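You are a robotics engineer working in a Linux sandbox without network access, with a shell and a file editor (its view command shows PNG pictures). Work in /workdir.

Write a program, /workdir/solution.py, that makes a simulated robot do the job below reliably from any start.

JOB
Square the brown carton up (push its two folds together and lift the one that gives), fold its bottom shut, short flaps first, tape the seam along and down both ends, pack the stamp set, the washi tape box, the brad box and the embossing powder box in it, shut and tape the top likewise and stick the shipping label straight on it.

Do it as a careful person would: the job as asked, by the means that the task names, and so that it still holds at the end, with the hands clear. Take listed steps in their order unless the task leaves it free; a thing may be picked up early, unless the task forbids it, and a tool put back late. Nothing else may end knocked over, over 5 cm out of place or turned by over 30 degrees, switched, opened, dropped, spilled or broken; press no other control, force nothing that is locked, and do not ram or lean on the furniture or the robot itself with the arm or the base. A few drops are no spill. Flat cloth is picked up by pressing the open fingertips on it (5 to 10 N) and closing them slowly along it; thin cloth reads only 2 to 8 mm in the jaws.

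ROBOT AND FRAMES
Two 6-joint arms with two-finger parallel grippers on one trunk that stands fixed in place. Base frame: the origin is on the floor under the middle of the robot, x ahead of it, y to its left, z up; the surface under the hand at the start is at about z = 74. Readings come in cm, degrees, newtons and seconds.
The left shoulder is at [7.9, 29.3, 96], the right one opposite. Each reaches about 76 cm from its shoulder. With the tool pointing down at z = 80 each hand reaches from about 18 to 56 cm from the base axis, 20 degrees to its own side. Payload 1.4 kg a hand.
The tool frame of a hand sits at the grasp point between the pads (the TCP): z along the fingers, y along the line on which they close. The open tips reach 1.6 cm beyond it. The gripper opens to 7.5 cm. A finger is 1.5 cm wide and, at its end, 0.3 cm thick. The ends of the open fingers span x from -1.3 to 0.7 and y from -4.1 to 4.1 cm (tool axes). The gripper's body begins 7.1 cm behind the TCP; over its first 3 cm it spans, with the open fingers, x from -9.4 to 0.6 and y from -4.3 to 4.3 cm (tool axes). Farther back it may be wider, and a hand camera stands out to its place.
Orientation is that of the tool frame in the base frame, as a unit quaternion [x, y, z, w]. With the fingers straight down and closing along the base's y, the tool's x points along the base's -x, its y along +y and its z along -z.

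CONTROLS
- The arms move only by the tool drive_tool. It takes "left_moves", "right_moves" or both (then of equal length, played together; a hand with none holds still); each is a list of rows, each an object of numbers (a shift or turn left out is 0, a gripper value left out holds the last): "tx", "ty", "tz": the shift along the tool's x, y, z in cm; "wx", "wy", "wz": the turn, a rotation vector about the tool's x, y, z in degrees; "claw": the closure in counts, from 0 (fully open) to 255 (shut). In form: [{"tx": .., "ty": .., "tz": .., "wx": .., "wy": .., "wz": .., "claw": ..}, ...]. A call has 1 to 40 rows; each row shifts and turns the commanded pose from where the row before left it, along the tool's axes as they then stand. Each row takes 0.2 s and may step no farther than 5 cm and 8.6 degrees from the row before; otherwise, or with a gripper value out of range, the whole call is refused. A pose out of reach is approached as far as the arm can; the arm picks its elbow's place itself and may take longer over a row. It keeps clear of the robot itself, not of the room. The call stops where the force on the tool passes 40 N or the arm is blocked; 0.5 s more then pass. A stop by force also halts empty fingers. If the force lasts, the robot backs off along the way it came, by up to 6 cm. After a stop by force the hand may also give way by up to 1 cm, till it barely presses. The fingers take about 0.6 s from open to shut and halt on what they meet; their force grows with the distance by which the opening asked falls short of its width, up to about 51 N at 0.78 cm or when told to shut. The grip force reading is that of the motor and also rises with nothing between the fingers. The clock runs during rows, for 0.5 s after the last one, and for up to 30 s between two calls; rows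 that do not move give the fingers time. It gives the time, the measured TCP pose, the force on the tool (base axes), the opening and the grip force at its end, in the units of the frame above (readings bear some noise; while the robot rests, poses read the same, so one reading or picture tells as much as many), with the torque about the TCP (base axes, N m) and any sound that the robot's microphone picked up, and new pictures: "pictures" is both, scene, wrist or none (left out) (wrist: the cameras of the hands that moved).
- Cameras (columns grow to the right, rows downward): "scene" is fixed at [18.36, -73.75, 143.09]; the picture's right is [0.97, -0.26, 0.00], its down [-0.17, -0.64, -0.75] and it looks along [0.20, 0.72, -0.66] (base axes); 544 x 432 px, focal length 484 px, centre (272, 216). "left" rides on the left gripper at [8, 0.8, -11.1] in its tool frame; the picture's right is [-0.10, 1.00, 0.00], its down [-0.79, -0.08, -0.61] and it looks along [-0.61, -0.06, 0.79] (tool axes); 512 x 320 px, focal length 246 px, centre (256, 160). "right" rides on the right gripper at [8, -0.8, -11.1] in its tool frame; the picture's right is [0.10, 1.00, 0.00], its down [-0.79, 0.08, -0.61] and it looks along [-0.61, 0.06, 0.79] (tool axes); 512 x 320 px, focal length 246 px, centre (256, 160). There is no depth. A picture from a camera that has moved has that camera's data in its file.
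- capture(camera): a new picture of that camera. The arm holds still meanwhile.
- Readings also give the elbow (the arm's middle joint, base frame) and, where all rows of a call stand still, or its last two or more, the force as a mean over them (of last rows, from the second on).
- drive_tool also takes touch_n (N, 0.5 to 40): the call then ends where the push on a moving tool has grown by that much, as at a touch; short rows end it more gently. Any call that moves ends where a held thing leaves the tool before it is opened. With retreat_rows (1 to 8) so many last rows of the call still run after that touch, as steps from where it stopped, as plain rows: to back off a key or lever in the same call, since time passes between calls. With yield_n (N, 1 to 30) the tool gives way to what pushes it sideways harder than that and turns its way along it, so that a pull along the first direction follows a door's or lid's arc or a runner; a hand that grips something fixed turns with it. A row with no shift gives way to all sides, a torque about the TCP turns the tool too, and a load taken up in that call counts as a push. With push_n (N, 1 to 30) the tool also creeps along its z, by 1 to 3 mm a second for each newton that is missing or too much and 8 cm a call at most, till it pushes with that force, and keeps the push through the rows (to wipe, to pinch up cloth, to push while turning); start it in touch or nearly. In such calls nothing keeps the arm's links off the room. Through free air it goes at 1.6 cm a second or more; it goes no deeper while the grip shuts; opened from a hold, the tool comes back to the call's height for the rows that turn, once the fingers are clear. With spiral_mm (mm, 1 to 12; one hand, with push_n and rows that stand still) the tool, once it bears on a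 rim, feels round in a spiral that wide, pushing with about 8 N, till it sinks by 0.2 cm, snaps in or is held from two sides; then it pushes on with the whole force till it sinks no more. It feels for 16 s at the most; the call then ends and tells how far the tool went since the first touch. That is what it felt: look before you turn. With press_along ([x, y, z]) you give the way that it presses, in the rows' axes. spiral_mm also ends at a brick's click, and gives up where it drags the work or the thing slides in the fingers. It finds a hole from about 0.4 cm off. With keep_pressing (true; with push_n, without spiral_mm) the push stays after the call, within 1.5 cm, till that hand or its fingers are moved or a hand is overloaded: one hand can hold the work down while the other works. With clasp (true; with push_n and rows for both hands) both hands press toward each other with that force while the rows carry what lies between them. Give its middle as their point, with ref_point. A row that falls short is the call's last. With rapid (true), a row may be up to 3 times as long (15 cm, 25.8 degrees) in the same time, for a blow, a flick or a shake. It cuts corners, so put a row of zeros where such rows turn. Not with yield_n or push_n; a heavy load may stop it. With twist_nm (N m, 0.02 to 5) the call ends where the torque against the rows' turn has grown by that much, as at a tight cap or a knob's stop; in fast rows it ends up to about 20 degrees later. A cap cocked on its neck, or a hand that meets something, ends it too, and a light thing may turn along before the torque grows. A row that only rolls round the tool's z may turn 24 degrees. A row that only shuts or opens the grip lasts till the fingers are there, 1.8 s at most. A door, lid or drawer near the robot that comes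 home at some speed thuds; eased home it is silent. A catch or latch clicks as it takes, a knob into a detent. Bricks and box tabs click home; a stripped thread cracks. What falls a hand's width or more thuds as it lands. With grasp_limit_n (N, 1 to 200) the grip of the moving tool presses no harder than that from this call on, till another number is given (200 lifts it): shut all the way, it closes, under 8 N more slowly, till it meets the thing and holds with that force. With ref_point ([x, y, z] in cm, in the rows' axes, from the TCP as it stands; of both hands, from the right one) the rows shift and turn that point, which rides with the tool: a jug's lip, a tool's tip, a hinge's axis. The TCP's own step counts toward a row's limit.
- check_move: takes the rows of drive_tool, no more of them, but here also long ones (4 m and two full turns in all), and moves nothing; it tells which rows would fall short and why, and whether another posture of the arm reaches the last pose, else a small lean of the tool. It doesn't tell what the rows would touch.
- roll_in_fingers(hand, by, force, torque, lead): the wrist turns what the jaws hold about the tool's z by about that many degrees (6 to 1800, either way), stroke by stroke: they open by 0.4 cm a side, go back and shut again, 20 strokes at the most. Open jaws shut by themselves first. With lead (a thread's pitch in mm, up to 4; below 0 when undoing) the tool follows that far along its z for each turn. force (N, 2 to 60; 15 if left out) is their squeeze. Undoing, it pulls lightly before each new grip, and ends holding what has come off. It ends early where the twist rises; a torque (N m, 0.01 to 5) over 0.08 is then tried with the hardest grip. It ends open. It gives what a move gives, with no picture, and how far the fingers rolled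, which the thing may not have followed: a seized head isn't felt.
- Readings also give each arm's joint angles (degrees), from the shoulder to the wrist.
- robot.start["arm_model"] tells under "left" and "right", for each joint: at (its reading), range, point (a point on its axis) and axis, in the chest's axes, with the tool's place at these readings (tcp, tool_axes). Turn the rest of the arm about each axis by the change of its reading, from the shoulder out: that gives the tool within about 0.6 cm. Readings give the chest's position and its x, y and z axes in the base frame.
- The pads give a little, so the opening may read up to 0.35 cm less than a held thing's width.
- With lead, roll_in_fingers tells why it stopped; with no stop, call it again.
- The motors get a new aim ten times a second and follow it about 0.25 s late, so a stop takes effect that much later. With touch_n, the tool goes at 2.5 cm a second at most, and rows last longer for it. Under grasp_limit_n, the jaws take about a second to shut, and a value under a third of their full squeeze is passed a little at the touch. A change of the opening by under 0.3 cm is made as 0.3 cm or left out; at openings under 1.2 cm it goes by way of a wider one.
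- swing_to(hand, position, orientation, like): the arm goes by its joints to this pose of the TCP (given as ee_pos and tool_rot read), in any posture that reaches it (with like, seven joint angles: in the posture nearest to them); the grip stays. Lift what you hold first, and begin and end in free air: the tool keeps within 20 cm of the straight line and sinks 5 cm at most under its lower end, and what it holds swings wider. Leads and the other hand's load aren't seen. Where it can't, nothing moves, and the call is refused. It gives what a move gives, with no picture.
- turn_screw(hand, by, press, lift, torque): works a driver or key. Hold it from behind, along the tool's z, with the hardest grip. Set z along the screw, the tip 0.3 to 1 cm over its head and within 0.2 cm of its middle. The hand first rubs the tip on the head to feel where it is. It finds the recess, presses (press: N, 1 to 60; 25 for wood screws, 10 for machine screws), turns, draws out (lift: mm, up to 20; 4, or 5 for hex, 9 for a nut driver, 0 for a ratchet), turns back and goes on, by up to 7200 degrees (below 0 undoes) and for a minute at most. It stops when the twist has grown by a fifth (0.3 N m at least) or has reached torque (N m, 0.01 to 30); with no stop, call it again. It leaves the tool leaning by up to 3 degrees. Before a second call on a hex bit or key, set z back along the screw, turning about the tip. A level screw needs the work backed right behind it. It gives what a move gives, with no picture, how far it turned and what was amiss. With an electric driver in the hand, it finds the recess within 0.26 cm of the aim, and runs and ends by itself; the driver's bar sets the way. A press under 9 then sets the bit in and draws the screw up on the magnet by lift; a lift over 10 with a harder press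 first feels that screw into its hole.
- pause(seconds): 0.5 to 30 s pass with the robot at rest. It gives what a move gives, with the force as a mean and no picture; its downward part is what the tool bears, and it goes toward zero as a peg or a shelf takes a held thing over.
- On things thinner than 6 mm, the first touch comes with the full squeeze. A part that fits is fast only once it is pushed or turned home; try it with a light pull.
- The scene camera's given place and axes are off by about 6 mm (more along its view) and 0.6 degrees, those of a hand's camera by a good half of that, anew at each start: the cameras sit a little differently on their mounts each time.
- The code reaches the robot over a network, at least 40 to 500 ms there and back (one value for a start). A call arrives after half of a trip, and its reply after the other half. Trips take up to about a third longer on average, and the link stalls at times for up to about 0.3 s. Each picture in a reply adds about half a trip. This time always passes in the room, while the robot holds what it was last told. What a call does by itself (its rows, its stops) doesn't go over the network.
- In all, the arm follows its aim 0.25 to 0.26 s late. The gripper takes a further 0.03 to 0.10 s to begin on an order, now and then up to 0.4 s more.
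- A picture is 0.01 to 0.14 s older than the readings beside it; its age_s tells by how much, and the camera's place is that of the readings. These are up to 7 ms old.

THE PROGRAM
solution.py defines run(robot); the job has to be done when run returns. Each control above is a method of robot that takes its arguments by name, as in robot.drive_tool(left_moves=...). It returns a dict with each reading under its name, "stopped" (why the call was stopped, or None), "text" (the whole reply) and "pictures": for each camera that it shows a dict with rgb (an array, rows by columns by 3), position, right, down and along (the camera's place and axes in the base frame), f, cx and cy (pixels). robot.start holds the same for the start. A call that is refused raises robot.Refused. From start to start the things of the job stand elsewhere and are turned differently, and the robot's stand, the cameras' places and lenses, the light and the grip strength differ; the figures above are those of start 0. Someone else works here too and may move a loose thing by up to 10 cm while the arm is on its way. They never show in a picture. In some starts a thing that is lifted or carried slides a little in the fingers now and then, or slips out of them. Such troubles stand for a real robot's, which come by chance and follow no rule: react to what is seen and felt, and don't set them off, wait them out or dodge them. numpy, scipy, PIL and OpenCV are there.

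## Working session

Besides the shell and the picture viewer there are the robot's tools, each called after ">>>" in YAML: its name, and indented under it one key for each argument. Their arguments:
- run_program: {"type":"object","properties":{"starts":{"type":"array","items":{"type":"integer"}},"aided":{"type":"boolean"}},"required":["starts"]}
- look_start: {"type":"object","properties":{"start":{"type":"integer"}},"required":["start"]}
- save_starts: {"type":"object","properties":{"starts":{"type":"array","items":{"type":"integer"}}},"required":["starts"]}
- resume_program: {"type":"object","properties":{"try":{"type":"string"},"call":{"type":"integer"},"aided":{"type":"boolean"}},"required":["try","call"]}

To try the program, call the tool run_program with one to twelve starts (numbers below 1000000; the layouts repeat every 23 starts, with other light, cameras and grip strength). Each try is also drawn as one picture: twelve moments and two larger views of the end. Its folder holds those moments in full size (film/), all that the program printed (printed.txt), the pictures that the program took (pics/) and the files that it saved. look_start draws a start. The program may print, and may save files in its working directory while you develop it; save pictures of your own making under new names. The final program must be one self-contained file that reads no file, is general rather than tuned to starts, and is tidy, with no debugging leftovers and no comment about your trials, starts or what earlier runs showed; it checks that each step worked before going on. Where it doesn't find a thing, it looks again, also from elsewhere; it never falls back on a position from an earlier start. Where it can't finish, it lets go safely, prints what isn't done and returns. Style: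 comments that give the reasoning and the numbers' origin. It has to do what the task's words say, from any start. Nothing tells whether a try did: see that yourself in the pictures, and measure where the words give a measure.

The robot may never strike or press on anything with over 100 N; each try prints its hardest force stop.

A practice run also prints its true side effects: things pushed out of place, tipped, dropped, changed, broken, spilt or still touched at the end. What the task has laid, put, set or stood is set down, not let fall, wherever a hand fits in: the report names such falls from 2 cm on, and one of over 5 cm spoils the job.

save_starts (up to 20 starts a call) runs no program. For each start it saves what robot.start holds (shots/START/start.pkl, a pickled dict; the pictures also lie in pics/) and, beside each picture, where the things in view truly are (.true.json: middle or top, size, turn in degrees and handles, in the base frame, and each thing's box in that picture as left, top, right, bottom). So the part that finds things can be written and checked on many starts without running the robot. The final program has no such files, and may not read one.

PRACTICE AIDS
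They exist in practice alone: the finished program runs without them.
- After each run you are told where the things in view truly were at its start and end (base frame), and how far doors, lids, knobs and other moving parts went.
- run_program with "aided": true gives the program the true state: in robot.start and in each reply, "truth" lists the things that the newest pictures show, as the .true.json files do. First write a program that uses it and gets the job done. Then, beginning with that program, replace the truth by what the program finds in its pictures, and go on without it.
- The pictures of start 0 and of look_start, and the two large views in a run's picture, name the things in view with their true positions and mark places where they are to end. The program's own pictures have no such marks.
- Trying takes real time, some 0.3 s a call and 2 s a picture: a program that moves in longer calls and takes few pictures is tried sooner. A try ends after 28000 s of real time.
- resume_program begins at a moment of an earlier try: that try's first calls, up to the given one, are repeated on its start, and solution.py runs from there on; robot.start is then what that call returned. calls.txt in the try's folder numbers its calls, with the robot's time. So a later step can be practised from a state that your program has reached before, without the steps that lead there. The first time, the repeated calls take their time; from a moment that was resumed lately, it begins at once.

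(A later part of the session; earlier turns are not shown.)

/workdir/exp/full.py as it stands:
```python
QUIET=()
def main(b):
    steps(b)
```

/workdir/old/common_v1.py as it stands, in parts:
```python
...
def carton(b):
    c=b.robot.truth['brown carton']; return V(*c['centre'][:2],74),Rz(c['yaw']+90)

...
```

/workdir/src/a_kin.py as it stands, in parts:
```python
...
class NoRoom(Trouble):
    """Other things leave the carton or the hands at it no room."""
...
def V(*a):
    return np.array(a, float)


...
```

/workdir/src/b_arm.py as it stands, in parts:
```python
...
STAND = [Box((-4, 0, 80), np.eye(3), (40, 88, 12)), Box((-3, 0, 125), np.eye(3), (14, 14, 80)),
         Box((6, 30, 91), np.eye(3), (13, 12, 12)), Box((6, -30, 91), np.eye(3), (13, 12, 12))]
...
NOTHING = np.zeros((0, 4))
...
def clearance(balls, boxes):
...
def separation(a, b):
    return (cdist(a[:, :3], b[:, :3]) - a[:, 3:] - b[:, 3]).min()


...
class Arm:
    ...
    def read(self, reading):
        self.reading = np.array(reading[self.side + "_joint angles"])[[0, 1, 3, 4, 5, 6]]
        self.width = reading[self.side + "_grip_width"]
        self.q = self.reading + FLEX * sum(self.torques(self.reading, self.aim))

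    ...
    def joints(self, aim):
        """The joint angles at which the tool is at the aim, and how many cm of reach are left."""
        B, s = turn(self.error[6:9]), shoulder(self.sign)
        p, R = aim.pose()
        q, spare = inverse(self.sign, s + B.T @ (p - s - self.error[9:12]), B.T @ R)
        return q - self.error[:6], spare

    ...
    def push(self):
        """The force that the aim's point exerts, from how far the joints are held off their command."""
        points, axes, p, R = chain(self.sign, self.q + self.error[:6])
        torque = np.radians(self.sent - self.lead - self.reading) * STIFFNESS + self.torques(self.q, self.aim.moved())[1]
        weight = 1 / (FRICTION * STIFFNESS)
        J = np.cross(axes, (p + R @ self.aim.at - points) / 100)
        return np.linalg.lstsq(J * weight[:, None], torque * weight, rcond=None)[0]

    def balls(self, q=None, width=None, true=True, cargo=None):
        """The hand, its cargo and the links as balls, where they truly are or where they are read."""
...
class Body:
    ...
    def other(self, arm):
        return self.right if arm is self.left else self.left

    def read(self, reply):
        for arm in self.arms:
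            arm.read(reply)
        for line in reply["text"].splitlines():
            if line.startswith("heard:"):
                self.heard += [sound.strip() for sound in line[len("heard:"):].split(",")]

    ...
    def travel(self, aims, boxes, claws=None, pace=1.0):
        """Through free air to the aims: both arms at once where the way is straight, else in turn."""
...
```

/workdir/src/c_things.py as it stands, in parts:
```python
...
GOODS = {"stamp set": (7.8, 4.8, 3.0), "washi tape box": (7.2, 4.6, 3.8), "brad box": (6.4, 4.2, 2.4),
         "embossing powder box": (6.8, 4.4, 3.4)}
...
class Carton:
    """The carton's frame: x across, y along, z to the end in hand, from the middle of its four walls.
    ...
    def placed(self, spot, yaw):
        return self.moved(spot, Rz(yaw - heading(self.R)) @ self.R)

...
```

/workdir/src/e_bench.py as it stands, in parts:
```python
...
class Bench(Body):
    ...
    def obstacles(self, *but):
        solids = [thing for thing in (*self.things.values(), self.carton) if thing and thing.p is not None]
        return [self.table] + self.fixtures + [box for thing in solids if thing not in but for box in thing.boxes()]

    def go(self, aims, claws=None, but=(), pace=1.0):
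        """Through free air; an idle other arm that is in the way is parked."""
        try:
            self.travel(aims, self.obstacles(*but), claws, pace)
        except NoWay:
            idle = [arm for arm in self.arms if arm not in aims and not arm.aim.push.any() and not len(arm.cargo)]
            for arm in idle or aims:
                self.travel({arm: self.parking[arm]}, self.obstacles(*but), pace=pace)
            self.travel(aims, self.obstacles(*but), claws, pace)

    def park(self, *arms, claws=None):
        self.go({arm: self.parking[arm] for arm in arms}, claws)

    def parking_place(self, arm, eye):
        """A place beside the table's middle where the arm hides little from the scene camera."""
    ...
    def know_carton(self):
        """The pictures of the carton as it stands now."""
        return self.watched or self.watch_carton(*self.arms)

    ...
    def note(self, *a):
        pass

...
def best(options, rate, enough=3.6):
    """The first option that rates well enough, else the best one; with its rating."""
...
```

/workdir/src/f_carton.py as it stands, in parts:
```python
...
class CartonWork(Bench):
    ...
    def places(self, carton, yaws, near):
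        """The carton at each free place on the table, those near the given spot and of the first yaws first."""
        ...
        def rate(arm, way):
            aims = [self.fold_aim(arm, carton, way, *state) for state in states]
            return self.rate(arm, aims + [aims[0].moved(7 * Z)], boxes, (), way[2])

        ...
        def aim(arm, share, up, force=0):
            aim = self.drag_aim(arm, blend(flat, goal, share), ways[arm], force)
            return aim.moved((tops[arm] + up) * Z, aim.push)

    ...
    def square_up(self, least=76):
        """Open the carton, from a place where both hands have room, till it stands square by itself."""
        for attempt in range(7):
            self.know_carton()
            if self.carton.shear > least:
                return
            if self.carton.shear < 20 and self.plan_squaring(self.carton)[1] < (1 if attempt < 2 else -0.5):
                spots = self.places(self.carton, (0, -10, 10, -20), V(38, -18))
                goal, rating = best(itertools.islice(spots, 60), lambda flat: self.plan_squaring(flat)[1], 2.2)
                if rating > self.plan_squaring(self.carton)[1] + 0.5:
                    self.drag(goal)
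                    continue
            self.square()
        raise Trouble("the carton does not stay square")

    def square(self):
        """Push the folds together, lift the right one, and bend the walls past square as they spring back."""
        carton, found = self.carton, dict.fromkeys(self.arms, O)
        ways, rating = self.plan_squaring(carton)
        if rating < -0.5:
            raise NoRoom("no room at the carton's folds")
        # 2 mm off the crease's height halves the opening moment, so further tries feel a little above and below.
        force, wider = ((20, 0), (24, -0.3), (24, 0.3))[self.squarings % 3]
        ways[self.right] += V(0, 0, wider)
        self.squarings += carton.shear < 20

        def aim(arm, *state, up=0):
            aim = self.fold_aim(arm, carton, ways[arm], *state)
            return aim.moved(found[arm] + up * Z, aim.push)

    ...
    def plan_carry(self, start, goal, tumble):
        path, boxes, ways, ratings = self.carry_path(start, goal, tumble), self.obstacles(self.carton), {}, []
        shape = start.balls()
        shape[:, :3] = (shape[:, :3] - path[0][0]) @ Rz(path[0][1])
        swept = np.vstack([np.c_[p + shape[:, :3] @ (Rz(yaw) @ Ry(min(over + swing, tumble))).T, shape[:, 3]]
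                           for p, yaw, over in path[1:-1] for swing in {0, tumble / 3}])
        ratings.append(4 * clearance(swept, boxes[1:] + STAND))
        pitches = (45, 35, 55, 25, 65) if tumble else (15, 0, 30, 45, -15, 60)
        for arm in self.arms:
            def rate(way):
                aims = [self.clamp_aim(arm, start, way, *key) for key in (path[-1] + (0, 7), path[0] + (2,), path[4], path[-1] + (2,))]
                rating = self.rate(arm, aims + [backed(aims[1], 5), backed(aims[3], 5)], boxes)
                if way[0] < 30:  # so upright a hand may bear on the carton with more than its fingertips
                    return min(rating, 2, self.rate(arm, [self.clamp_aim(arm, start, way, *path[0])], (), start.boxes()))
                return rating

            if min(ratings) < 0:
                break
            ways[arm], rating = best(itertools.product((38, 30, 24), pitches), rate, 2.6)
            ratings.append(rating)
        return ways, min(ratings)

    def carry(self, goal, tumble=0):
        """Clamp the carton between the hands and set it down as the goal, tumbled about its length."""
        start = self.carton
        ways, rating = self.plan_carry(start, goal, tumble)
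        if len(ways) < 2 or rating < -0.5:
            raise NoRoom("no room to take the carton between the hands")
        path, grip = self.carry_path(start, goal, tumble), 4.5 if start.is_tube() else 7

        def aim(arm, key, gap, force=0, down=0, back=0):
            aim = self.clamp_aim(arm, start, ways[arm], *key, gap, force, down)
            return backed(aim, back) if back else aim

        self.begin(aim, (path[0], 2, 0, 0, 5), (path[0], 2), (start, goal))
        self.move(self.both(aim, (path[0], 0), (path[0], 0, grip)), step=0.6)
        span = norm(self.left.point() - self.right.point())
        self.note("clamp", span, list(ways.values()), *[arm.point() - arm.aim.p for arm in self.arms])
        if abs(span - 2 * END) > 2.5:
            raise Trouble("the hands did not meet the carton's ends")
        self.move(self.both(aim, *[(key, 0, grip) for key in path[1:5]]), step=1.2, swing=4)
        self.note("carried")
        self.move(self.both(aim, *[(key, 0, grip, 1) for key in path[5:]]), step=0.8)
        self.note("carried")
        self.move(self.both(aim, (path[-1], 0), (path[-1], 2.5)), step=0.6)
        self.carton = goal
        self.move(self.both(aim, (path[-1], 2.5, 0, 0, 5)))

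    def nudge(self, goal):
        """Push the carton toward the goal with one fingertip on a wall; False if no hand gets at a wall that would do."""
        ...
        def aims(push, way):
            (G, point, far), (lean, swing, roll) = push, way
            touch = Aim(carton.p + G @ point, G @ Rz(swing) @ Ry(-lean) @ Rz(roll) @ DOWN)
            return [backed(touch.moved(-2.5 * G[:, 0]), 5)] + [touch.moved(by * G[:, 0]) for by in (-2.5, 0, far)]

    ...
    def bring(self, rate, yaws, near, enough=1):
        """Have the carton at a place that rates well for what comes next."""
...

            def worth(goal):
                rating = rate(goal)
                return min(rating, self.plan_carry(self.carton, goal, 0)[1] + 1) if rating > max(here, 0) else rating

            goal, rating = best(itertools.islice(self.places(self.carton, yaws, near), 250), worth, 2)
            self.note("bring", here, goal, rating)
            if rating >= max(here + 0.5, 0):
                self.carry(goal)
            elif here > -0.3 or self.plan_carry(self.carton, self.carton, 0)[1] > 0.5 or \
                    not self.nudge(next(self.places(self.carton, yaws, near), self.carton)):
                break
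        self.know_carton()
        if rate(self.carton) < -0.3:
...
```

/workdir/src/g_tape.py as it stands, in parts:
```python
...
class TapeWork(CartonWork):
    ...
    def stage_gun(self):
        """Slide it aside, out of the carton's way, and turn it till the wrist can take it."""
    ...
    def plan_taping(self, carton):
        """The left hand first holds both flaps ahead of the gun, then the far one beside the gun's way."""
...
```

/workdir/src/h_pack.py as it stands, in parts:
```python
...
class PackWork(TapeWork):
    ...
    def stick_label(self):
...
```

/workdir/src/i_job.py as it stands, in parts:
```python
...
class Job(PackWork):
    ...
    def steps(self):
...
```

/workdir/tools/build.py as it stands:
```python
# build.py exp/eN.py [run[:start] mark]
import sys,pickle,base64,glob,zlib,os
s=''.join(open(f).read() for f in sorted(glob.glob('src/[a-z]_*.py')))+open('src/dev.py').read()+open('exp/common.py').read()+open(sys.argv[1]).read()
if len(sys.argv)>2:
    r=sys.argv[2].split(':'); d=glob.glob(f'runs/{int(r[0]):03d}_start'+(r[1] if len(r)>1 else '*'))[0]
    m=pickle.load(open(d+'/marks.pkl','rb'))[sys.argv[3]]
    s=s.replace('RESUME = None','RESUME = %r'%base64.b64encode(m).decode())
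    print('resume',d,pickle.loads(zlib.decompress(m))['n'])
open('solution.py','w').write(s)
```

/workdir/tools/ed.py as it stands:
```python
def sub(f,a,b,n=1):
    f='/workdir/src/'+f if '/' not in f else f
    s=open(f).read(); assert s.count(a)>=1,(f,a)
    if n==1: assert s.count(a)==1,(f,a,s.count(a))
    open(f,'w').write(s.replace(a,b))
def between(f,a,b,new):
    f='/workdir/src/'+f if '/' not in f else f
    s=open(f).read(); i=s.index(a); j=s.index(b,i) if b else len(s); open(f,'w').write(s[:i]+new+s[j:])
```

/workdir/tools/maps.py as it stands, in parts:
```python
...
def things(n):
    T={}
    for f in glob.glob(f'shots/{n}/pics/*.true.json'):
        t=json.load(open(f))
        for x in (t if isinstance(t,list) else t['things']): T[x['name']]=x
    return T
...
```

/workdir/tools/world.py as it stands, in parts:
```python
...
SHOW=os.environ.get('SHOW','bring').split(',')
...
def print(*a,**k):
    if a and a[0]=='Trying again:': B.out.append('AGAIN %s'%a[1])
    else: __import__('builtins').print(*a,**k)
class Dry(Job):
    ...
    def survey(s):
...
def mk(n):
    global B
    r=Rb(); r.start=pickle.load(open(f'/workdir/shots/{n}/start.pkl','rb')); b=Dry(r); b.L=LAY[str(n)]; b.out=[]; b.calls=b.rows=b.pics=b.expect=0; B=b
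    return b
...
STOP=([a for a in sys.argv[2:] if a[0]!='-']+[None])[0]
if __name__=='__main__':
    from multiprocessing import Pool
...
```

```bash
cd /workdir && export OMP_NUM_THREADS=1 OPENBLAS_NUM_THREADS=1; SHOW=bring,pull,stage,nudge timeout 570 python tools/world.py all 2>&1 | cut -c1-420
```

```text
0 ok 34s calls 515 rows 4560 pics 153 | stage [42.4, -46.9, 10.0] [42.7, -53.5, 20.0] 3.3 | drag C(38,-18,-10) | bring -1.4 C(42,-14,-5) 2.7 | bring -55.2 C(40,-14,15) 2.7 | bring -1.1 C(42,-18,35) 3.0 | bring -1.5 C(40,-14,-5) 3.4 | bring 0.4 C(38,-22,15) 2.1 | bring -1.0 C(42,-22,35) 3.3
1 ok 32s calls 499 rows 4493 pics 152 | stage [37.4, -51.9, 10.0] [37.7, -58.5, 20.0] 4.0 | bring -0.4 C(42,-16,-5) 2.5 | bring -59.3 C(40,-14,15) 2.7 | bring -1.1 C(42,-18,35) 3.0 | bring -1.5 C(40,-16,-5) 2.9 | bring -0.4 C(40,-14,5) 3.4 | bring 0.1 C(40,-24,15) 2.3 | bring -0.1 C(42,-22,35) 3.1
2 ok 34s calls 493 rows 4509 pics 153 | stage [37.4, -46.9, 10.0] [37.7, -53.5, 20.0] 3.0 | drag C(32,-18,0) | bring -3.0 C(38,-30,-5) 1.4 | bring -52.8 C(38,-14,15) 3.0 | bring -2.0 C(42,-20,35) 3.4 | bring -34.5 C(38,-18,5) 3.4 | bring 0.1 C(34,-28,15) 2.0 | bring -10.5 C(42,-22,35) 3.3
3 ok 35s calls 505 rows 4528 pics 151 | stage [37.4, -41.9, 10.0] [37.9, -48.8, 25.0] 2.9 | AGAIN no room at the carton's folds | pull brad  [45.0, -2.9, 77.0] ([5.2, 3.0, 0.0] left (25 0 -90)) 1.9 | drag C(34,-14,-0) | bring -0.3 C(38,-18,5) 2.5 | bring -11.4 C(42,-18,35) 3.0 | bring -1.5 C(40,-14,-5) 3.4 | bring 0.1 C(40,-24,15) 2.0 | bring -0.1 C(42,-22,35) 3.3
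4 ok 31s calls 504 rows 4619 pics 148 | stage [57.4, -51.9, 10.0] [49.9, -58.8, 25.0] 2.9 | bring -34.5 C(46,-18,15) 1.7 | bring -0.1 C(48,-20,35) 4.0 | bring -0.9 C(46,-16,-5) 3.9 | bring 0.1 C(46,-26,15) 2.1 | bring -36.2 C(46,-14,15) 2.5 | bring -0.1 C(48,-18,35) 3.0
5 ok 37s calls 532 rows 4784 pics 165 | stage [47.4, -56.9, 10.0] [47.7, -63.5, 20.0] 2.7 | drag C(36,-28,-0) | bring -1.1 C(42,-22,-5) 2.6 | bring -34.5 C(42,-20,15) 2.5 | bring -0.1 C(42,-22,35) 3.5 | bring -1.9 C(40,-20,-5) 2.5 | bring -0.4 C(42,-22,-5) 2.9 | bring 0.3 C(40,-30,15) 2.1 | pull brad  [60.1, -11.7, 122.0] ([-6.0, 0.0, 0.0] right (25 0 90)) 2.9 | bring -34.5 C(40,-14,15) 3.5 | bring -0.7 C(42,-22,35) 
6 ok 34s calls 493 rows 4506 pics 148 | stage [42.4, -36.9, 10.0] [43.4, -44.3, 35.0] 3.0 | bring -8.6 C(42,-16,-5) 2.5 | bring -59.3 C(40,-14,15) 2.7 | bring -1.1 C(42,-18,35) 3.0 | bring -1.5 C(40,-14,-5) 3.4 | bring 0.1 C(40,-22,15) 2.1 | bring -0.1 C(42,-22,35) 3.3
7 ok 34s calls 492 rows 4513 pics 147 | stage [47.4, -51.9, 10.0] [47.7, -58.5, 20.0] 2.7 | bring 0.3 C(42,-16,-5) 2.5 | bring -59.3 C(40,-14,15) 2.7 | bring -1.1 C(42,-18,35) 3.0 | bring -1.5 C(40,-14,-5) 3.4 | bring 0.1 C(40,-24,15) 2.1 | bring -0.1 C(42,-22,35) 3.3
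8 ok 34s calls 524 rows 4724 pics 164 | stage [52.4, -56.9, 10.0] [44.7, -63.5, 20.0] 3.4 | drag C(40,-26,-10) | bring -1.5 C(42,-20,-5) 3.2 | bring -13.6 C(42,-20,15) 2.5 | bring -0.1 C(42,-20,35) 3.4 | bring -1.5 C(40,-20,-5) 2.5 | bring -0.4 C(42,-20,-5) 3.1 | bring 0.1 C(42,-30,15) 2.1 | bring -42.9 C(42,-14,15) 3.5 | bring -0.1 C(42,-22,35) 3.3
9 ok 35s calls 514 rows 4649 pics 158 | stage [52.4, -51.9, 10.0] [48.9, -58.8, 25.0] 3.2 | drag C(42,-26,-0) | bring -47.0 C(44,-18,15) 2.3 | bring -0.1 C(44,-18,35) 4.0 | bring -34.5 C(40,-20,-5) 2.5 | bring -0.4 C(42,-20,-5) 3.1 | bring 0.1 C(42,-28,15) 2.2 | bring -34.5 C(42,-14,15) 3.5 | bring -0.1 C(42,-22,35) 3.3
10 ok 35s calls 496 rows 4479 pics 144 | stage [52.4, -41.9, 10.0] [53.4, -49.3, 35.0] 3.0 | bring -34.5 C(42,-14,15) 3.2 | bring -0.2 C(42,-18,35) 3.0 | bring -1.5 C(40,-14,-5) 3.4 | bring -34.5 C(42,-14,15) 3.5 | bring -0.1 C(42,-22,35) 3.3 | NO LABEL VIEW
11 ok 31s calls 514 rows 4843 pics 159 | stage [52.4, -51.9, 10.0] [48.9, -58.8, 25.0] 3.2 | bring -0.3 C(42,-18,-5) 3.2 | bring -64.1 C(42,-14,15) 3.2 | bring -0.2 C(42,-18,35) 3.0 | bring -1.5 C(40,-14,-5) 3.4 | bring -0.4 C(42,-14,-5) 2.8 | bring 0.1 C(42,-26,15) 2.2 | bring -34.5 C(42,-14,15) 3.5 | bring -0.1 C(42,-22,35) 3.3
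12 ok 27s calls 469 rows 4255 pics 147 | stage [42.4, -51.9, 10.0] [42.7, -58.5, 20.0] 4.0 | bring -1.1 C(42,-18,-5) 2.6 | bring -64.1 C(40,-16,15) 3.3 | bring -0.9 C(42,-18,35) 3.0 | bring -1.5 C(42,-16,-5) 3.3 | bring 0.3 C(40,-24,15) 2.1 | bring -0.1 C(42,-22,35) 3.3
13 ok 37s calls 506 rows 4650 pics 149 | stage [42.4, -41.9, 10.0] [42.9, -48.8, 25.0] 2.6 | bring -1.4 C(42,-14,-5) 2.7 | bring -55.2 C(40,-14,15) 2.7 | bring -1.1 C(42,-18,35) 3.0 | bring -1.5 C(40,-14,-5) 3.4 | bring -34.5 C(40,-14,15) 3.5 | bring -0.7 C(42,-22,35) 3.3
14 ok 34s calls 504 rows 4793 pics 153 | stage [47.4, -56.9, 10.0] [47.7, -63.5, 20.0] 2.7 | !!margin right 0.6 square_up.square.move | !!margin right 0.6 peer.go.travel | bring -39.6 C(40,-18,15) 3.1 | bring -0.4 C(42,-20,35) 3.4 | bring -1.5 C(40,-18,-5) 2.9 | bring -0.4 C(42,-20,-5) 3.1 | bring 0.4 C(40,-26,5) 2.1 | bring -20.0 C(40,-14,15) 3.5 | bring -0.7 C(42,-22,35) 3.3
15 ok 35s calls 504 rows 4611 pics 146 | stage [52.4, -36.9, 10.0] [53.7, -44.5, 40.0] 3.3 | bring -68.8 C(42,-14,15) 3.2 | bring -0.2 C(42,-18,35) 3.0 | bring -1.5 C(40,-14,-5) 3.4 | pull brad  [66.9, 7.2, 60.0] ([-12.1, 7.0, 0.0] left (40 0 -90)) 2.6 | bring -34.5 C(42,-14,15) 3.5 | bring -0.1 C(42,-22,35) 3.3 | !!room -1.1 lay_label.go.travel
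16 ok 34s calls 505 rows 4589 pics 150 | stage [47.4, -51.9, 10.0] [47.7, -58.5, 20.0] 2.7 | bring -5.3 C(42,-18,-5) 2.8 | bring -64.1 C(42,-14,15) 3.2 | bring -0.2 C(42,-18,35) 3.0 | bring -1.5 C(40,-14,-5) 3.4 | bring 0.1 C(40,-24,15) 2.0 | bring -0.1 C(42,-22,35) 3.3
17 ok 40s calls 505 rows 4707 pics 146 | stage [52.4, -46.9, 10.0] [53.4, -54.3, 35.0] 3.0 | bring -18.8 C(42,-14,15) 3.2 | bring -0.2 C(42,-18,35) 3.0 | bring -1.5 C(40,-14,-5) 3.4 | pull brad  [55.3, 4.6, -163.0] ([-8.7, 5.0, 0.0] left (40 -30 90)) 3.5 | bring -34.5 C(42,-14,15) 3.5 | bring -0.1 C(42,-22,35) 3.3
18 ok 27s calls 471 rows 4543 pics 147 | stage [47.4, -56.9, 10.0] [47.7, -63.5, 20.0] 2.7 | bring -37.3 C(40,-18,15) 3.1 | bring -0.4 C(42,-18,35) 3.0 | bring -1.5 C(40,-18,-5) 2.9 | bring -0.4 C(42,-18,-5) 3.1 | bring 0.1 C(36,-26,15) 2.1 | bring -0.4 C(42,-22,35) 3.3
19 ok 29s calls 499 rows 4580 pics 158 | stage [47.4, -51.9, 10.0] [47.7, -58.5, 20.0] 2.7 | drag C(38,-24,-0) | bring -0.8 C(42,-18,-5) 3.2 | bring -64.1 C(42,-16,15) 3.0 | bring -0.1 C(42,-18,35) 3.0 | bring -1.5 C(40,-16,-5) 2.9 | bring -0.4 C(42,-16,-5) 2.8 | bring 0.1 C(40,-26,15) 2.1 | pull brad  [51.6, 3.4, 120.0] ([-6.0, 0.0, 0.0] left (25 0 -90)) 3.9 | !!margin left 0.0 shut.bend_shorts.move | bring -0.1 C(4
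20 ok 36s calls 497 rows 4558 pics 145 | stage [52.4, -41.9, 10.0] [53.4, -49.3, 35.0] 3.0 | bring -74.9 C(42,-14,15) 3.2 | bring -0.2 C(42,-18,35) 3.0 | bring -1.5 C(40,-14,-5) 3.4 | bring -34.5 C(42,-14,15) 3.5 | bring -0.1 C(42,-22,35) 3.3
21 ok 32s calls 486 rows 4504 pics 140 | stage [52.4, -41.9, 10.0] [53.4, -49.3, 35.0] 3.0 | bring -36.6 C(42,-18,35) 3.0 | bring -1.5 C(40,-14,-5) 3.4 | bring -34.5 C(42,-14,15) 3.5 | bring -0.1 C(42,-22,35) 3.3 | !!room -1.9 lay_label.go.travel
22 ok 37s calls 511 rows 4673 pics 147 | stage [52.4, -41.9, 10.0] [53.4, -49.3, 35.0] 3.0 | bring -69.2 C(42,-14,15) 3.2 | bring -0.2 C(42,-18,35) 3.0 | bring -1.5 C(40,-14,-5) 3.4 | pull brad  [67.2, 3.9, 111.0] ([-6.0, 0.0, 0.0] left (40 0 -90)) 0.3 | pull brad  [61.2, 3.9, 111.0] ([-6.0, 0.0, 0.0] left (55 -30 -90)) 0.1 | bring -34.5 C(42,-14,15) 3.5 | bring -0.1 C(42,-22,35) 3.3
```

```bash
cd /workdir && export OMP_NUM_THREADS=1 OPENBLAS_NUM_THREADS=1; cat > /tmp/n1.py <<'E'
import sys; sys.argv=['x','0']
exec(open('/workdir/tools/world.py').read().replace("if __name__=='__main__':","if 0:"))
SHOW+=['nudge']
for n,pl in ((3,(48,-22,50)),(15,(50,-25,52)),(15,(56,-20,20)),(2,(30,-8,-20)),(4,(55,-28,35)),(6,(42,-34,60)),(6,(42,-10,-35))):
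    b=mk(n); b.survey(); b.stage_gun(); b.out=[]
    c=Carton(O,np.eye(3),90); c.flaps[0]=90; b.carton=c.placed(pl[:2],pl[2]); t=time.time()
    try: b.bring(lambda carton: b.plan_taping(carton)[1], (35, 28, 42, 20), V(43, -18))
    except Trouble as e: b.out.append('FAIL %s'%e)
    __import__('builtins').print(n,pl,'%.0fs'%(time.time()-t),' | '.join(b.out))
for n in (21,):
    b=mk(n); b.survey(); b.stage_gun(); b.out=[]
    c=Carton(O,np.eye(3),90); c.flaps[:]=90; b.carton=c.placed((42,-22),35)
    for g in GOODS: b.things[g].p=None
    og=b.go
    def go2(aims,*a,**k):
        og(aims,*a,**k); L,R=b.left.balls(),b.right.balls()
        __import__('builtins').print([x.side for x in aims],'sep %.1f'%separation(L,R),'nocargo %.1f'%separation(b.left.balls(cargo=NOTHING),R),'stand',round(clearance(L,STAND),1),round(clearance(R,STAND),1),'fix',round(clearance(L,b.fixtures),1))
    b.go=go2; b.stick_label()
E
python /tmp/n1.py
```

```text
3 (48, -22, 50) 30s bring -53.4 C(42,-18,42) -0.1 | nudge (right 140.0 ([-10.4, 4.6, -1.0] 6) (55 -75 -90) C(44,-19,34)) 2.3
15 (50, -25, 52) 61s bring -88.1 C(42,-18,35) 0.9 | FAIL no room to take the carton between the hands
15 (56, -20, 20) 2s bring -69.0 C(42,-18,35) 3.0
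2 (30, -8, -20) 65s bring -154.1 C(36,-34,28) -0.1 | nudge (left -20.0 ([-7.4, 0.0, -1.0] 6) (35 -40 -90) C(36,-10,-20)) 3.0 | bring -151.4 C(42,-20,35) 0.6 | FAIL no room to take the carton between the hands
4 (55, -28, 35) 20s bring -61.0 C(46,-22,28) -0.1 | nudge (right 125.0 ([-10.4, 4.6, -1.0] 6) (55 -75 -90) C(52,-24,19)) 2.3 | bring -14.6 C(48,-20,35) 4.0
6 (42, -34, 60) 130s bring -123.0 C(42,-18,42) -0.1 | nudge (right 60.0 ([-7.4, 0.0, -1.0] 6) (35 0 -90) C(45,-29,60)) 4.0 | bring -111.7 C(42,-18,42) -0.1 | nudge (right 60.0 ([-7.4, 6.6, -1.0] 6) (35 0 -90) C(47,-25,42)) 4.0 | bring -36.9 C(42,-18,42) -0.1 | nudge (right 131.8 ([-10.4, 4.6, -1.0] 6) (55 -75 -90) C(44,-22,26)) 2.3 | bring -0.1 C(42,-18,35) 3.0
6 (42, -10, -35) 1s bring -216.4 C(42,-18,35) 3.0
['left'] sep 26.5 nocargo 26.5 stand 7.2 5.8 fix 38.1
['right'] sep 16.2 nocargo 16.2 stand 7.2 8.1 fix 38.1
['left'] sep 44.4 nocargo 44.4 stand 5.9 8.1 fix 28.3
['left'] sep 24.8 nocargo 24.8 stand 5.2 8.1 fix 16.1
['left'] sep 0.5 nocargo 0.5 stand 4.9 8.1 fix 29.0
['right'] sep 4.7 nocargo 4.7 stand 4.9 7.4 fix 29.0
['right'] sep 4.9 nocargo 9.0 stand 4.9 6.3 fix 29.0
['left'] sep 44.6 nocargo 44.6 stand 8.1 7.7 fix 49.5
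['right'] sep 44.6 nocargo 44.6 stand 8.1 7.7 fix 49.5
['right'] sep 44.8 nocargo 44.8 stand 8.1 8.1 fix 49.5
['right'] sep 38.3 nocargo 38.3 stand 8.1 7.1 fix 49.5
```

```bash
cd /workdir && export OMP_NUM_THREADS=1 OPENBLAS_NUM_THREADS=1; cat > /tmp/e3.py <<'E'
exec(open('tools/ed.py').read())
f='src/f_carton.py'
between(f,'''            def worth(goal):
                rating = rate(goal)''','''        self.know_carton()
        if rate(self.carton) < -0.3:''','''            def worth(goal):
                rating = rate(goal)
                return min(rating, 2 * self.plan_carry(self.carton, goal, 0)[1] + 1) if rating > max(here, 0) else rating

            goals = list(itertools.islice(self.places(self.carton, yaws, near), 250))
            goal, rating = best(goals if self.plan_carry(self.carton, self.carton, 0)[1] > -0.5 else [], worth, 2)
            self.note("bring", here, goal, rating)
            if rating >= max(here + 0.5, 0):
                self.carry(goal)
            elif here > -0.3 or not goals or not self.nudge(goals[0]):
                break
''')
sub(f,'''            if min(ratings) < 0:
                break
            ways[arm], rating = best(itertools.product((38''','''            if min(ratings) < -0.5:
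                break
            ways[arm], rating = best(itertools.product((38''')
sub(f,'''        if len(ways) < 2 or rating < -0.5:
            raise NoRoom("no room to take''','''        if rating < -0.5:
            raise NoRoom("no room to take''')
e='src/e_bench.py'
between(e,'''        try:
            self.travel(aims, self.obstacles(*but), claws, pace)''','''    def park(self''','''        idle = [arm for arm in self.arms if arm not in aims and not arm.aim.push.any() and not len(arm.cargo)]
        with contextlib.suppress(NoWay):
            if all(separation(arm.balls(arm.joints(aim)[0]), other.balls()) > 3 for arm, aim in aims.items() for other in idle):
                return self.travel(aims, self.obstacles(*but), claws, pace)
        for arm in idle or aims:
            self.travel({arm: self.parking[arm]}, self.obstacles(*but), pace=pace)
        self.travel(aims, self.obstacles(*but), claws, pace)

''')
E
python /tmp/e3.py; python /tmp/n1.py; grep -n "MARK\|bring\|Trying" runs/121_start26/log.txt | cut -c1-140 | tail -32; cat exp/r1.py; sed -n 1,200p src/dev.py | grep -n "def \|resume\|restore" 
```

```text
3 (48, -22, 50) 1s bring -53.4 None -inf | nudge (right 140.0 ([-10.4, 4.6, -1.0] 6) (55 -75 -90) C(44,-19,34)) 2.3
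15 (50, -25, 52) 3s bring -88.1 None -inf | nudge (right 52.0 ([-7.4, 6.6, -1.0] 6) (35 0 -90) C(52,-22,34)) 4.0 | bring -22.9 C(42,-18,35) 3.0
15 (56, -20, 20) 1s bring -69.0 C(42,-18,35) 3.0
2 (30, -8, -20) 3s bring -154.1 None -inf | nudge (left -20.0 ([-7.4, 0.0, -1.0] 6) (35 -40 -90) C(36,-10,-20)) 3.0 | bring -151.4 None -inf | nudge (left -110.0 ([-10.4, -4.6, -1.0] 6) (35 0 90) C(34,-15,-4)) 4.0 | bring -53.8 C(42,-20,35) 3.4
4 (55, -28, 35) 4s bring -61.0 None -inf | nudge (right 125.0 ([-10.4, 4.6, -1.0] 6) (55 -75 -90) C(52,-24,19)) 2.3 | bring -14.6 C(48,-20,35) 4.0
6 (42, -34, 60) 4s bring -123.0 None -inf | nudge (right 60.0 ([-7.4, 0.0, -1.0] 6) (35 0 -90) C(45,-29,60)) 4.0 | bring -111.7 None -inf | nudge (right 60.0 ([-7.4, 6.6, -1.0] 6) (35 0 -90) C(47,-25,42)) 4.0 | bring -36.9 None -inf | nudge (right 131.8 ([-10.4, 4.6, -1.0] 6) (55 -75 -90) C(44,-22,26)) 2.3 | bring -0.1 C(42,-18,35) 3.0
6 (42, -10, -35) 1s bring -216.4 C(42,-18,35) 3.0
['left'] sep 26.5 nocargo 26.5 stand 7.2 5.8 fix 38.1
['right'] sep 16.2 nocargo 16.2 stand 7.2 8.1 fix 38.1
['left'] sep 44.4 nocargo 44.4 stand 5.9 8.1 fix 28.3
['left'] sep 24.8 nocargo 24.8 stand 5.2 8.1 fix 16.1
['left'] sep 21.7 nocargo 21.7 stand 4.9 8.1 fix 29.0
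['right'] sep 8.2 nocargo 8.2 stand 4.9 8.0 fix 29.0
['right'] sep 4.9 nocargo 9.0 stand 4.9 6.3 fix 29.0
['left'] sep 44.6 nocargo 44.6 stand 8.1 7.7 fix 49.5
['right'] sep 44.6 nocargo 44.6 stand 8.1 7.7 fix 49.5
['right'] sep 44.8 nocargo 44.8 stand 8.1 8.1 fix 49.5
['right'] sep 38.3 nocargo 38.3 stand 8.1 7.1 fix 49.5
2:   real 175 s cpu 27 MARK seen 53 t 100.8
6:   real 17 s cpu 1 MARK staged 68 t 143.0
24:   real 196 s cpu 33 MARK square 120 t 250.8
31:   real 92 s cpu 14 MARK up 137 t 303.4
105:   real 316 s cpu 47 MARK shut1 243 t 530.3
106:#243 bring -1.3 C(44.0,-18.0,35.0 s90) 2.9 
151:Trying again: the tape did not stick all the way
153:#322 bring -37.5 C(38.0,-28.0,28.0 s90) -0.0041 
154:Trying again: no place for the carton where the hands have room
158:#345 bring -37.3 C(38.0,-28.0,28.0 s90) -0.0041 
159:Trying again: no place for the carton where the hands have room
163:#369 bring -37.2 C(38.0,-28.0,28.0 s90) -0.0041 
164:Trying again: no place for the carton where the hands have room
166:Trying again: the brad box is out of reach
168:#381 bring -41.4 C(38.0,-28.0,28.0 s90) -0.0041 
175:    self.bring(lambda carton: self.plan_taping(carton)[1], (35, 28, 42, 20), V(43, -18))
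177:  File "solution.py", line 1642, in bring
QUIET=(); FAILS=1
def main(b):
    steps(b,'shut1')
8:def print(*a, **k): builtins.print(*a, file=LOG, **k)
11:def enc(o, memo):
23:def dec(o, memo, spy):
37:    def __init__(s, robot):
40:    def take(s, r, tag):
49:    def __getattr__(s, name):
51:        def call(**k):
55:    def mark(s, name, state):
58:    def resume(s):
61:    def save(s):
64:def tell(b, *arms, tag=''):
68:def snap(b, *cams):
71:def angles(b, *cams):
75:def run(robot):
78:        b = spy.resume() if RESUME else begin(spy)
```

```bash
cd /workdir && cat > exp/n1.py <<'E'
FAILS=2
def main(b):
    for k in range(3):
        b.know_carton()
        print('ok',b.nudge(b.carton.placed((49,-24),55)))
    steps(b,'taped1')
E
python tools/build.py exp/n1.py 121:26 shut1
```

```text
resume runs/121_start26 243
```

>>> resume_program:
  try: "121_start26"
  call: 243
  aided: true

```text
start 26: the program ran to its end; ended at 824 s after 123 calls; force stops 0; side effects: none; picture: runs/128_start26/film.png
truly, at the start (base frame, cm): brown carton middle [29.2, -9.0, 74.2], turned -62.0 degrees; stamp set middle [21.7, 10.6, 75.5], turned 174.0 degrees; brown carton inside top [25.5, -10.9, 81.3], turned -62.0 degrees; washi tape box middle [38.9, 10.9, 75.9], turned -1.0 degrees; brad box middle [45.0, -2.9, 75.2], turned 77.0 degrees; embossing powder box middle [22.3, 19.9, 75.7], turned 160.0 degrees; shipping label middle [51.9, 16.1, 81.5], turned -87.0 degrees; brown carton back wall middle [35.7, -21.4, 75.1], turned to 178.0 degrees (shut 90.0, open 0.0); brown carton left wall middle [27.8, -6.3, 74.8], turned to 2.0 degrees (shut 90.0, open 0.0); brown carton front bottom flap middle [21.8, -12.9, 74.2], turned to 0.0 degrees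 (shut 90.0, open 0.0); brown carton left bottom flap middle [20.7, -10.0, 74.8], turned to 0.0 degrees (shut 90.0, open 0.0); brown carton back bottom flap middle [28.3, -25.3, 75.1], turned to 0.0 degrees (shut 90.0, open 0.0); brown carton front top flap middle [36.7, -5.1, 74.2], turned to 0.0 degrees (shut 90.0, open 0.0); brown carton left top flap middle [34.9, -2.6, 74.8], turned to 0.0 degrees (shut 90.0, open 0.0); brown carton back top flap middle [43.1, -17.5, 75.1], turned to 0.0 degrees (shut 90.0, open 0.0); brown carton right wall middle [37.1, -24.0, 74.4], turned to 2.0 degrees (shut 90.0, open 0.0)
truly, at the end (base frame, cm): brown carton middle [40.7, -24.0, 85.9], turned -50.0 degrees; stamp set middle [21.7, 10.6, 75.5], turned 174.0 degrees; brown carton inside top [46.2, -19.4, 90.1], turned -50.0 degrees; washi tape box middle [38.9, 11.0, 75.9], turned -1.0 degrees; brad box middle [56.7, -2.6, 75.2], turned 93.0 degrees; embossing powder box middle [22.3, 19.9, 75.7], turned 160.0 degrees; shipping label middle [51.9, 16.1, 81.5], turned -87.0 degrees; brown carton front bottom flap middle [43.4, -21.7, 90.7], turned to 90.6 degrees (shut 90.0, open 0.0); brown carton right bottom flap middle [50.6, -24.5, 89.9], turned to 96.9 degrees (shut 90.0, open 0.0); brown carton left bottom flap middle [42.0, -14.4, 90.0], turned to 95.4 degrees (shut 90.0, open 0.0); brown carton back bottom flap middle [49.1, -17.2, 90.7], turned to 90.7 degrees (shut 90.0, open 0.0); brown carton left wall middle [39.7, -11.6, 85.9], turned to 89.0 degrees (shut 90.0, open 0.0); brown carton right wall middle [52.8, -27.3, 85.9], turned to 89.0 degrees (shut 90.0, open 0.0); brown carton back wall middle [51.9, -14.9, 85.9], turned to 91.0 degrees (shut 90.0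, open 0.0); brown carton front top flap middle [40.7, -24.0, 77.5], turned to -0.6 degrees (shut 90.0, open 0.0); brown carton left top flap middle [39.7, -11.6, 77.9], turned to 0.0 degrees (shut 90.0, open 0.0)
truly, parts that move: brown carton back wall turns from 90 (shut) to 0 (open) degrees: 178 at the start, 45 to 178 on the way, 91 at the end; brown carton left wall turns from 90 (shut) to 0 (open) degrees: 2 at the start, 2 to 135 on the way, 89 at the end; brown carton front bottom flap turns from 90 (shut) to 0 (open) degrees: 0 at the start, -3.2 to 90.7 on the way, 90.6 at the end; brown carton left bottom flap turns from 90 (shut) to 0 (open) degrees: 0 at the start, 0 to 157.3 on the way, 95.4 at the end; brown carton back bottom flap turns from 90 (shut) to 0 (open) degrees: 0 at the start, -5.8 to 90.7 on the way, 90.7 at the end; brown carton front top flap turns from 90 (shut) to 0 (open) degrees: 0 at the start, -2 to 1.5 on the way, -0.6 at the end; brown carton left top flap turns from 90 (shut) to 0 (open) degrees: 0 at the start, 0 to 0 on the way, 0 at the end; brown carton back top flap turns from 90 (shut) to 0 (open) degrees: 0 at the start, 0 to 2.9 on the way, 0.7 at the end
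```

```bash
cd /workdir && cut -c1-190 runs/128_start26/log.txt | grep -v "roll (" | head -60; grep "roll (" runs/128_start26/log.txt | tail -9
```

```text
#243 nudge (left -73.8 ([-10.3 -4.6 -1.0] 6) (35 0 90) C(42.8,-14.7,31.8 s90)) 4.0 
#248 check C(41.5,-10.7,16.8 s90) 0.35 1.0 
ok True
#255 watch C(43.9,-14.7,24.9 s90) 0.38 [54.0 99.0 51.0 99.0] true(44.9,-14.9,85.9,24.4) s87 b:96/97/53/53 t:0/0/1/1
#255 nudge (left -65.1 ([-10.3 -4.6 -1.0] 3.5) (35 0 90) C(45.1,-17.2,33.9 s90)) 4.0 
#260 check C(43.9,-15.1,24.3 s90) 0.35 1.0 
ok True
#267 watch C(45.6,-17.1,28.7 s90) 0.37 [54.0 99.0 51.0 99.0] true(46.6,-17.3,85.9,28.8) s87 b:95/97/53/53 t:0/0/1/1
#267 followed brad  [55.8 -2.3 -84.9] 
#267 nudge (left -151.3 ([-7.3 -6.6 -1.0] 6) (70 75 90) C(42.2,-18.9,47.0 s90)) 3.0 
#272 check C(45.9,-17.7,27.7 s90) 0.37 1.0 
ok True
#279 watch C(41.0,-19.0,47.4 s90) 0.35 [54.0 99.0 51.0 99.0] true(42.0,-19.4,85.9,47.0) s87 b:95/97/53/52 t:0/0/1/1
#279 bring -1.6 C(44.0,-18.0,35.0 s90) 4.0 
#284 check C(40.8,-19.2,49.0 s90) 0.25 0.98 
#288 clamp 20.7 ((38 15) (30 60)) [-0.2 0.1 0.1] [-0.1 0.1 -0.4] 
#289 carried true(44.5,-18.0,86.8,35.0) s89 b:95/97/53/52 t:0/0/1/1
#290 carried true(44.5,-18.2,85.9,34.4) s89 b:95/97/53/52 t:0/0/1/1
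#297 watch C(43.5,-18.2,34.5 s90) 0.37 [54.0 99.0 51.0 99.0] true(44.5,-18.2,85.9,34.4) s89 b:95/97/53/52 t:0/0/1/1
#297 followed brad  [56.7 -1.5 1.7] 
#307 confirm tape  [0.1 -0.0 1.5] 0.87 
#312 seize tape  2.2 [-0.0 0.1 0.1] 
#320 watch C(43.3,-17.7,34.1 s90) 0.34 [54.0 99.0 51.0 99.0] true(44.5,-18.2,85.9,34.4) s89 b:95/97/53/52 t:0/0/1/1
#320 followed brad  [55.8 -2.1 90.9] 
#320 gun -1.2 2.0 3 lateral error -0.27
#324 check C(44.0,-18.3,33.5 s90) 0.38 0.97 
#325 press [-0.3 0.2 -0.1] 
   >>#332 ['heard: rip']
   >>#333 ['heard: rip']
   >>#334 ['heard: rip']
   >>#336 ['heard: rip']
   >>#337 ['heard: rip']
   >>#338 ['heard: rip']
#339 press [-0.7 -0.1 -0.5] 
#341 press [0.0 -0.0 -0.1] 
   >>#342 ['heard: rip']
   >>#343 ['heard: rip']
   >>#344 ['heard: rip']
   >>#345 ['heard: rip']
   >>#347 ['heard: rip, rip']
#347 heard (rip rip rip rip rip rip rip rip rip rip rip) 
   >>#348 ['heard: rip']
   >>#349 ['heard: snap']
#350 press [-0.0 -0.0 -0.6] 
#366 watch C(45.4,-19.6,39.9 s90) 0.34 [90.0 99.0 90.0 99.0] true(46.2,-19.4,85.9,39.8) s89 b:95/97/91/91 t:0/0/-1/1
#366 bare [0.0 0.0 1.0] [26.1 22.4 20.9 20.9 21.2 21.4 21.0 21.0 21.0 20.7 20.8 20.8 20.8 18.8 19.9 19.4 20.2 19.0 19.2] 
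#366 bare [0.0 1.0 0.0] [21.9 18.8 18.0 17.6] 
#366 bare [-0.0 -1.0 -0.0] [11.8 11.6 9.9 9.3] 
   real 140 s cpu 31 MARK taped1 366 t 823.4
#338 roll (-3.5 1.3 5 1 6) [0.3 -2.7 1.3] 
#342 roll (0 1.3 -5 1 6) [0.1 0.9 1.3] 
#343 roll (3 1.3 -15 1 6) [0.1 3.7 1.3] 
#344 roll (6 1.3 -33 1 6) [0.6 6.8 1.3] 
#345 roll (9.5 1.3 -55 1 6) [0.4 12.4 -2.1] 
#346 roll (12.4 -2.1 -55 -1.5 0.5) [-1.0 11.3 -1.6] 
#347 roll (11.3 -3.2 -55 -6 1) [-1.4 9.3 -2.8] 
#348 roll (11.3 -5.6 -55 -6 1) [-0.3 9.3 -4.9] 
#349 roll (14.5 5 -22) [1.1 14.4 5.0] 
```

```bash
cd /workdir && python tools/build.py exp/full.py && rm -rf bak/src_129 && cp -r src bak/src_129
```

```text
(no output)
```

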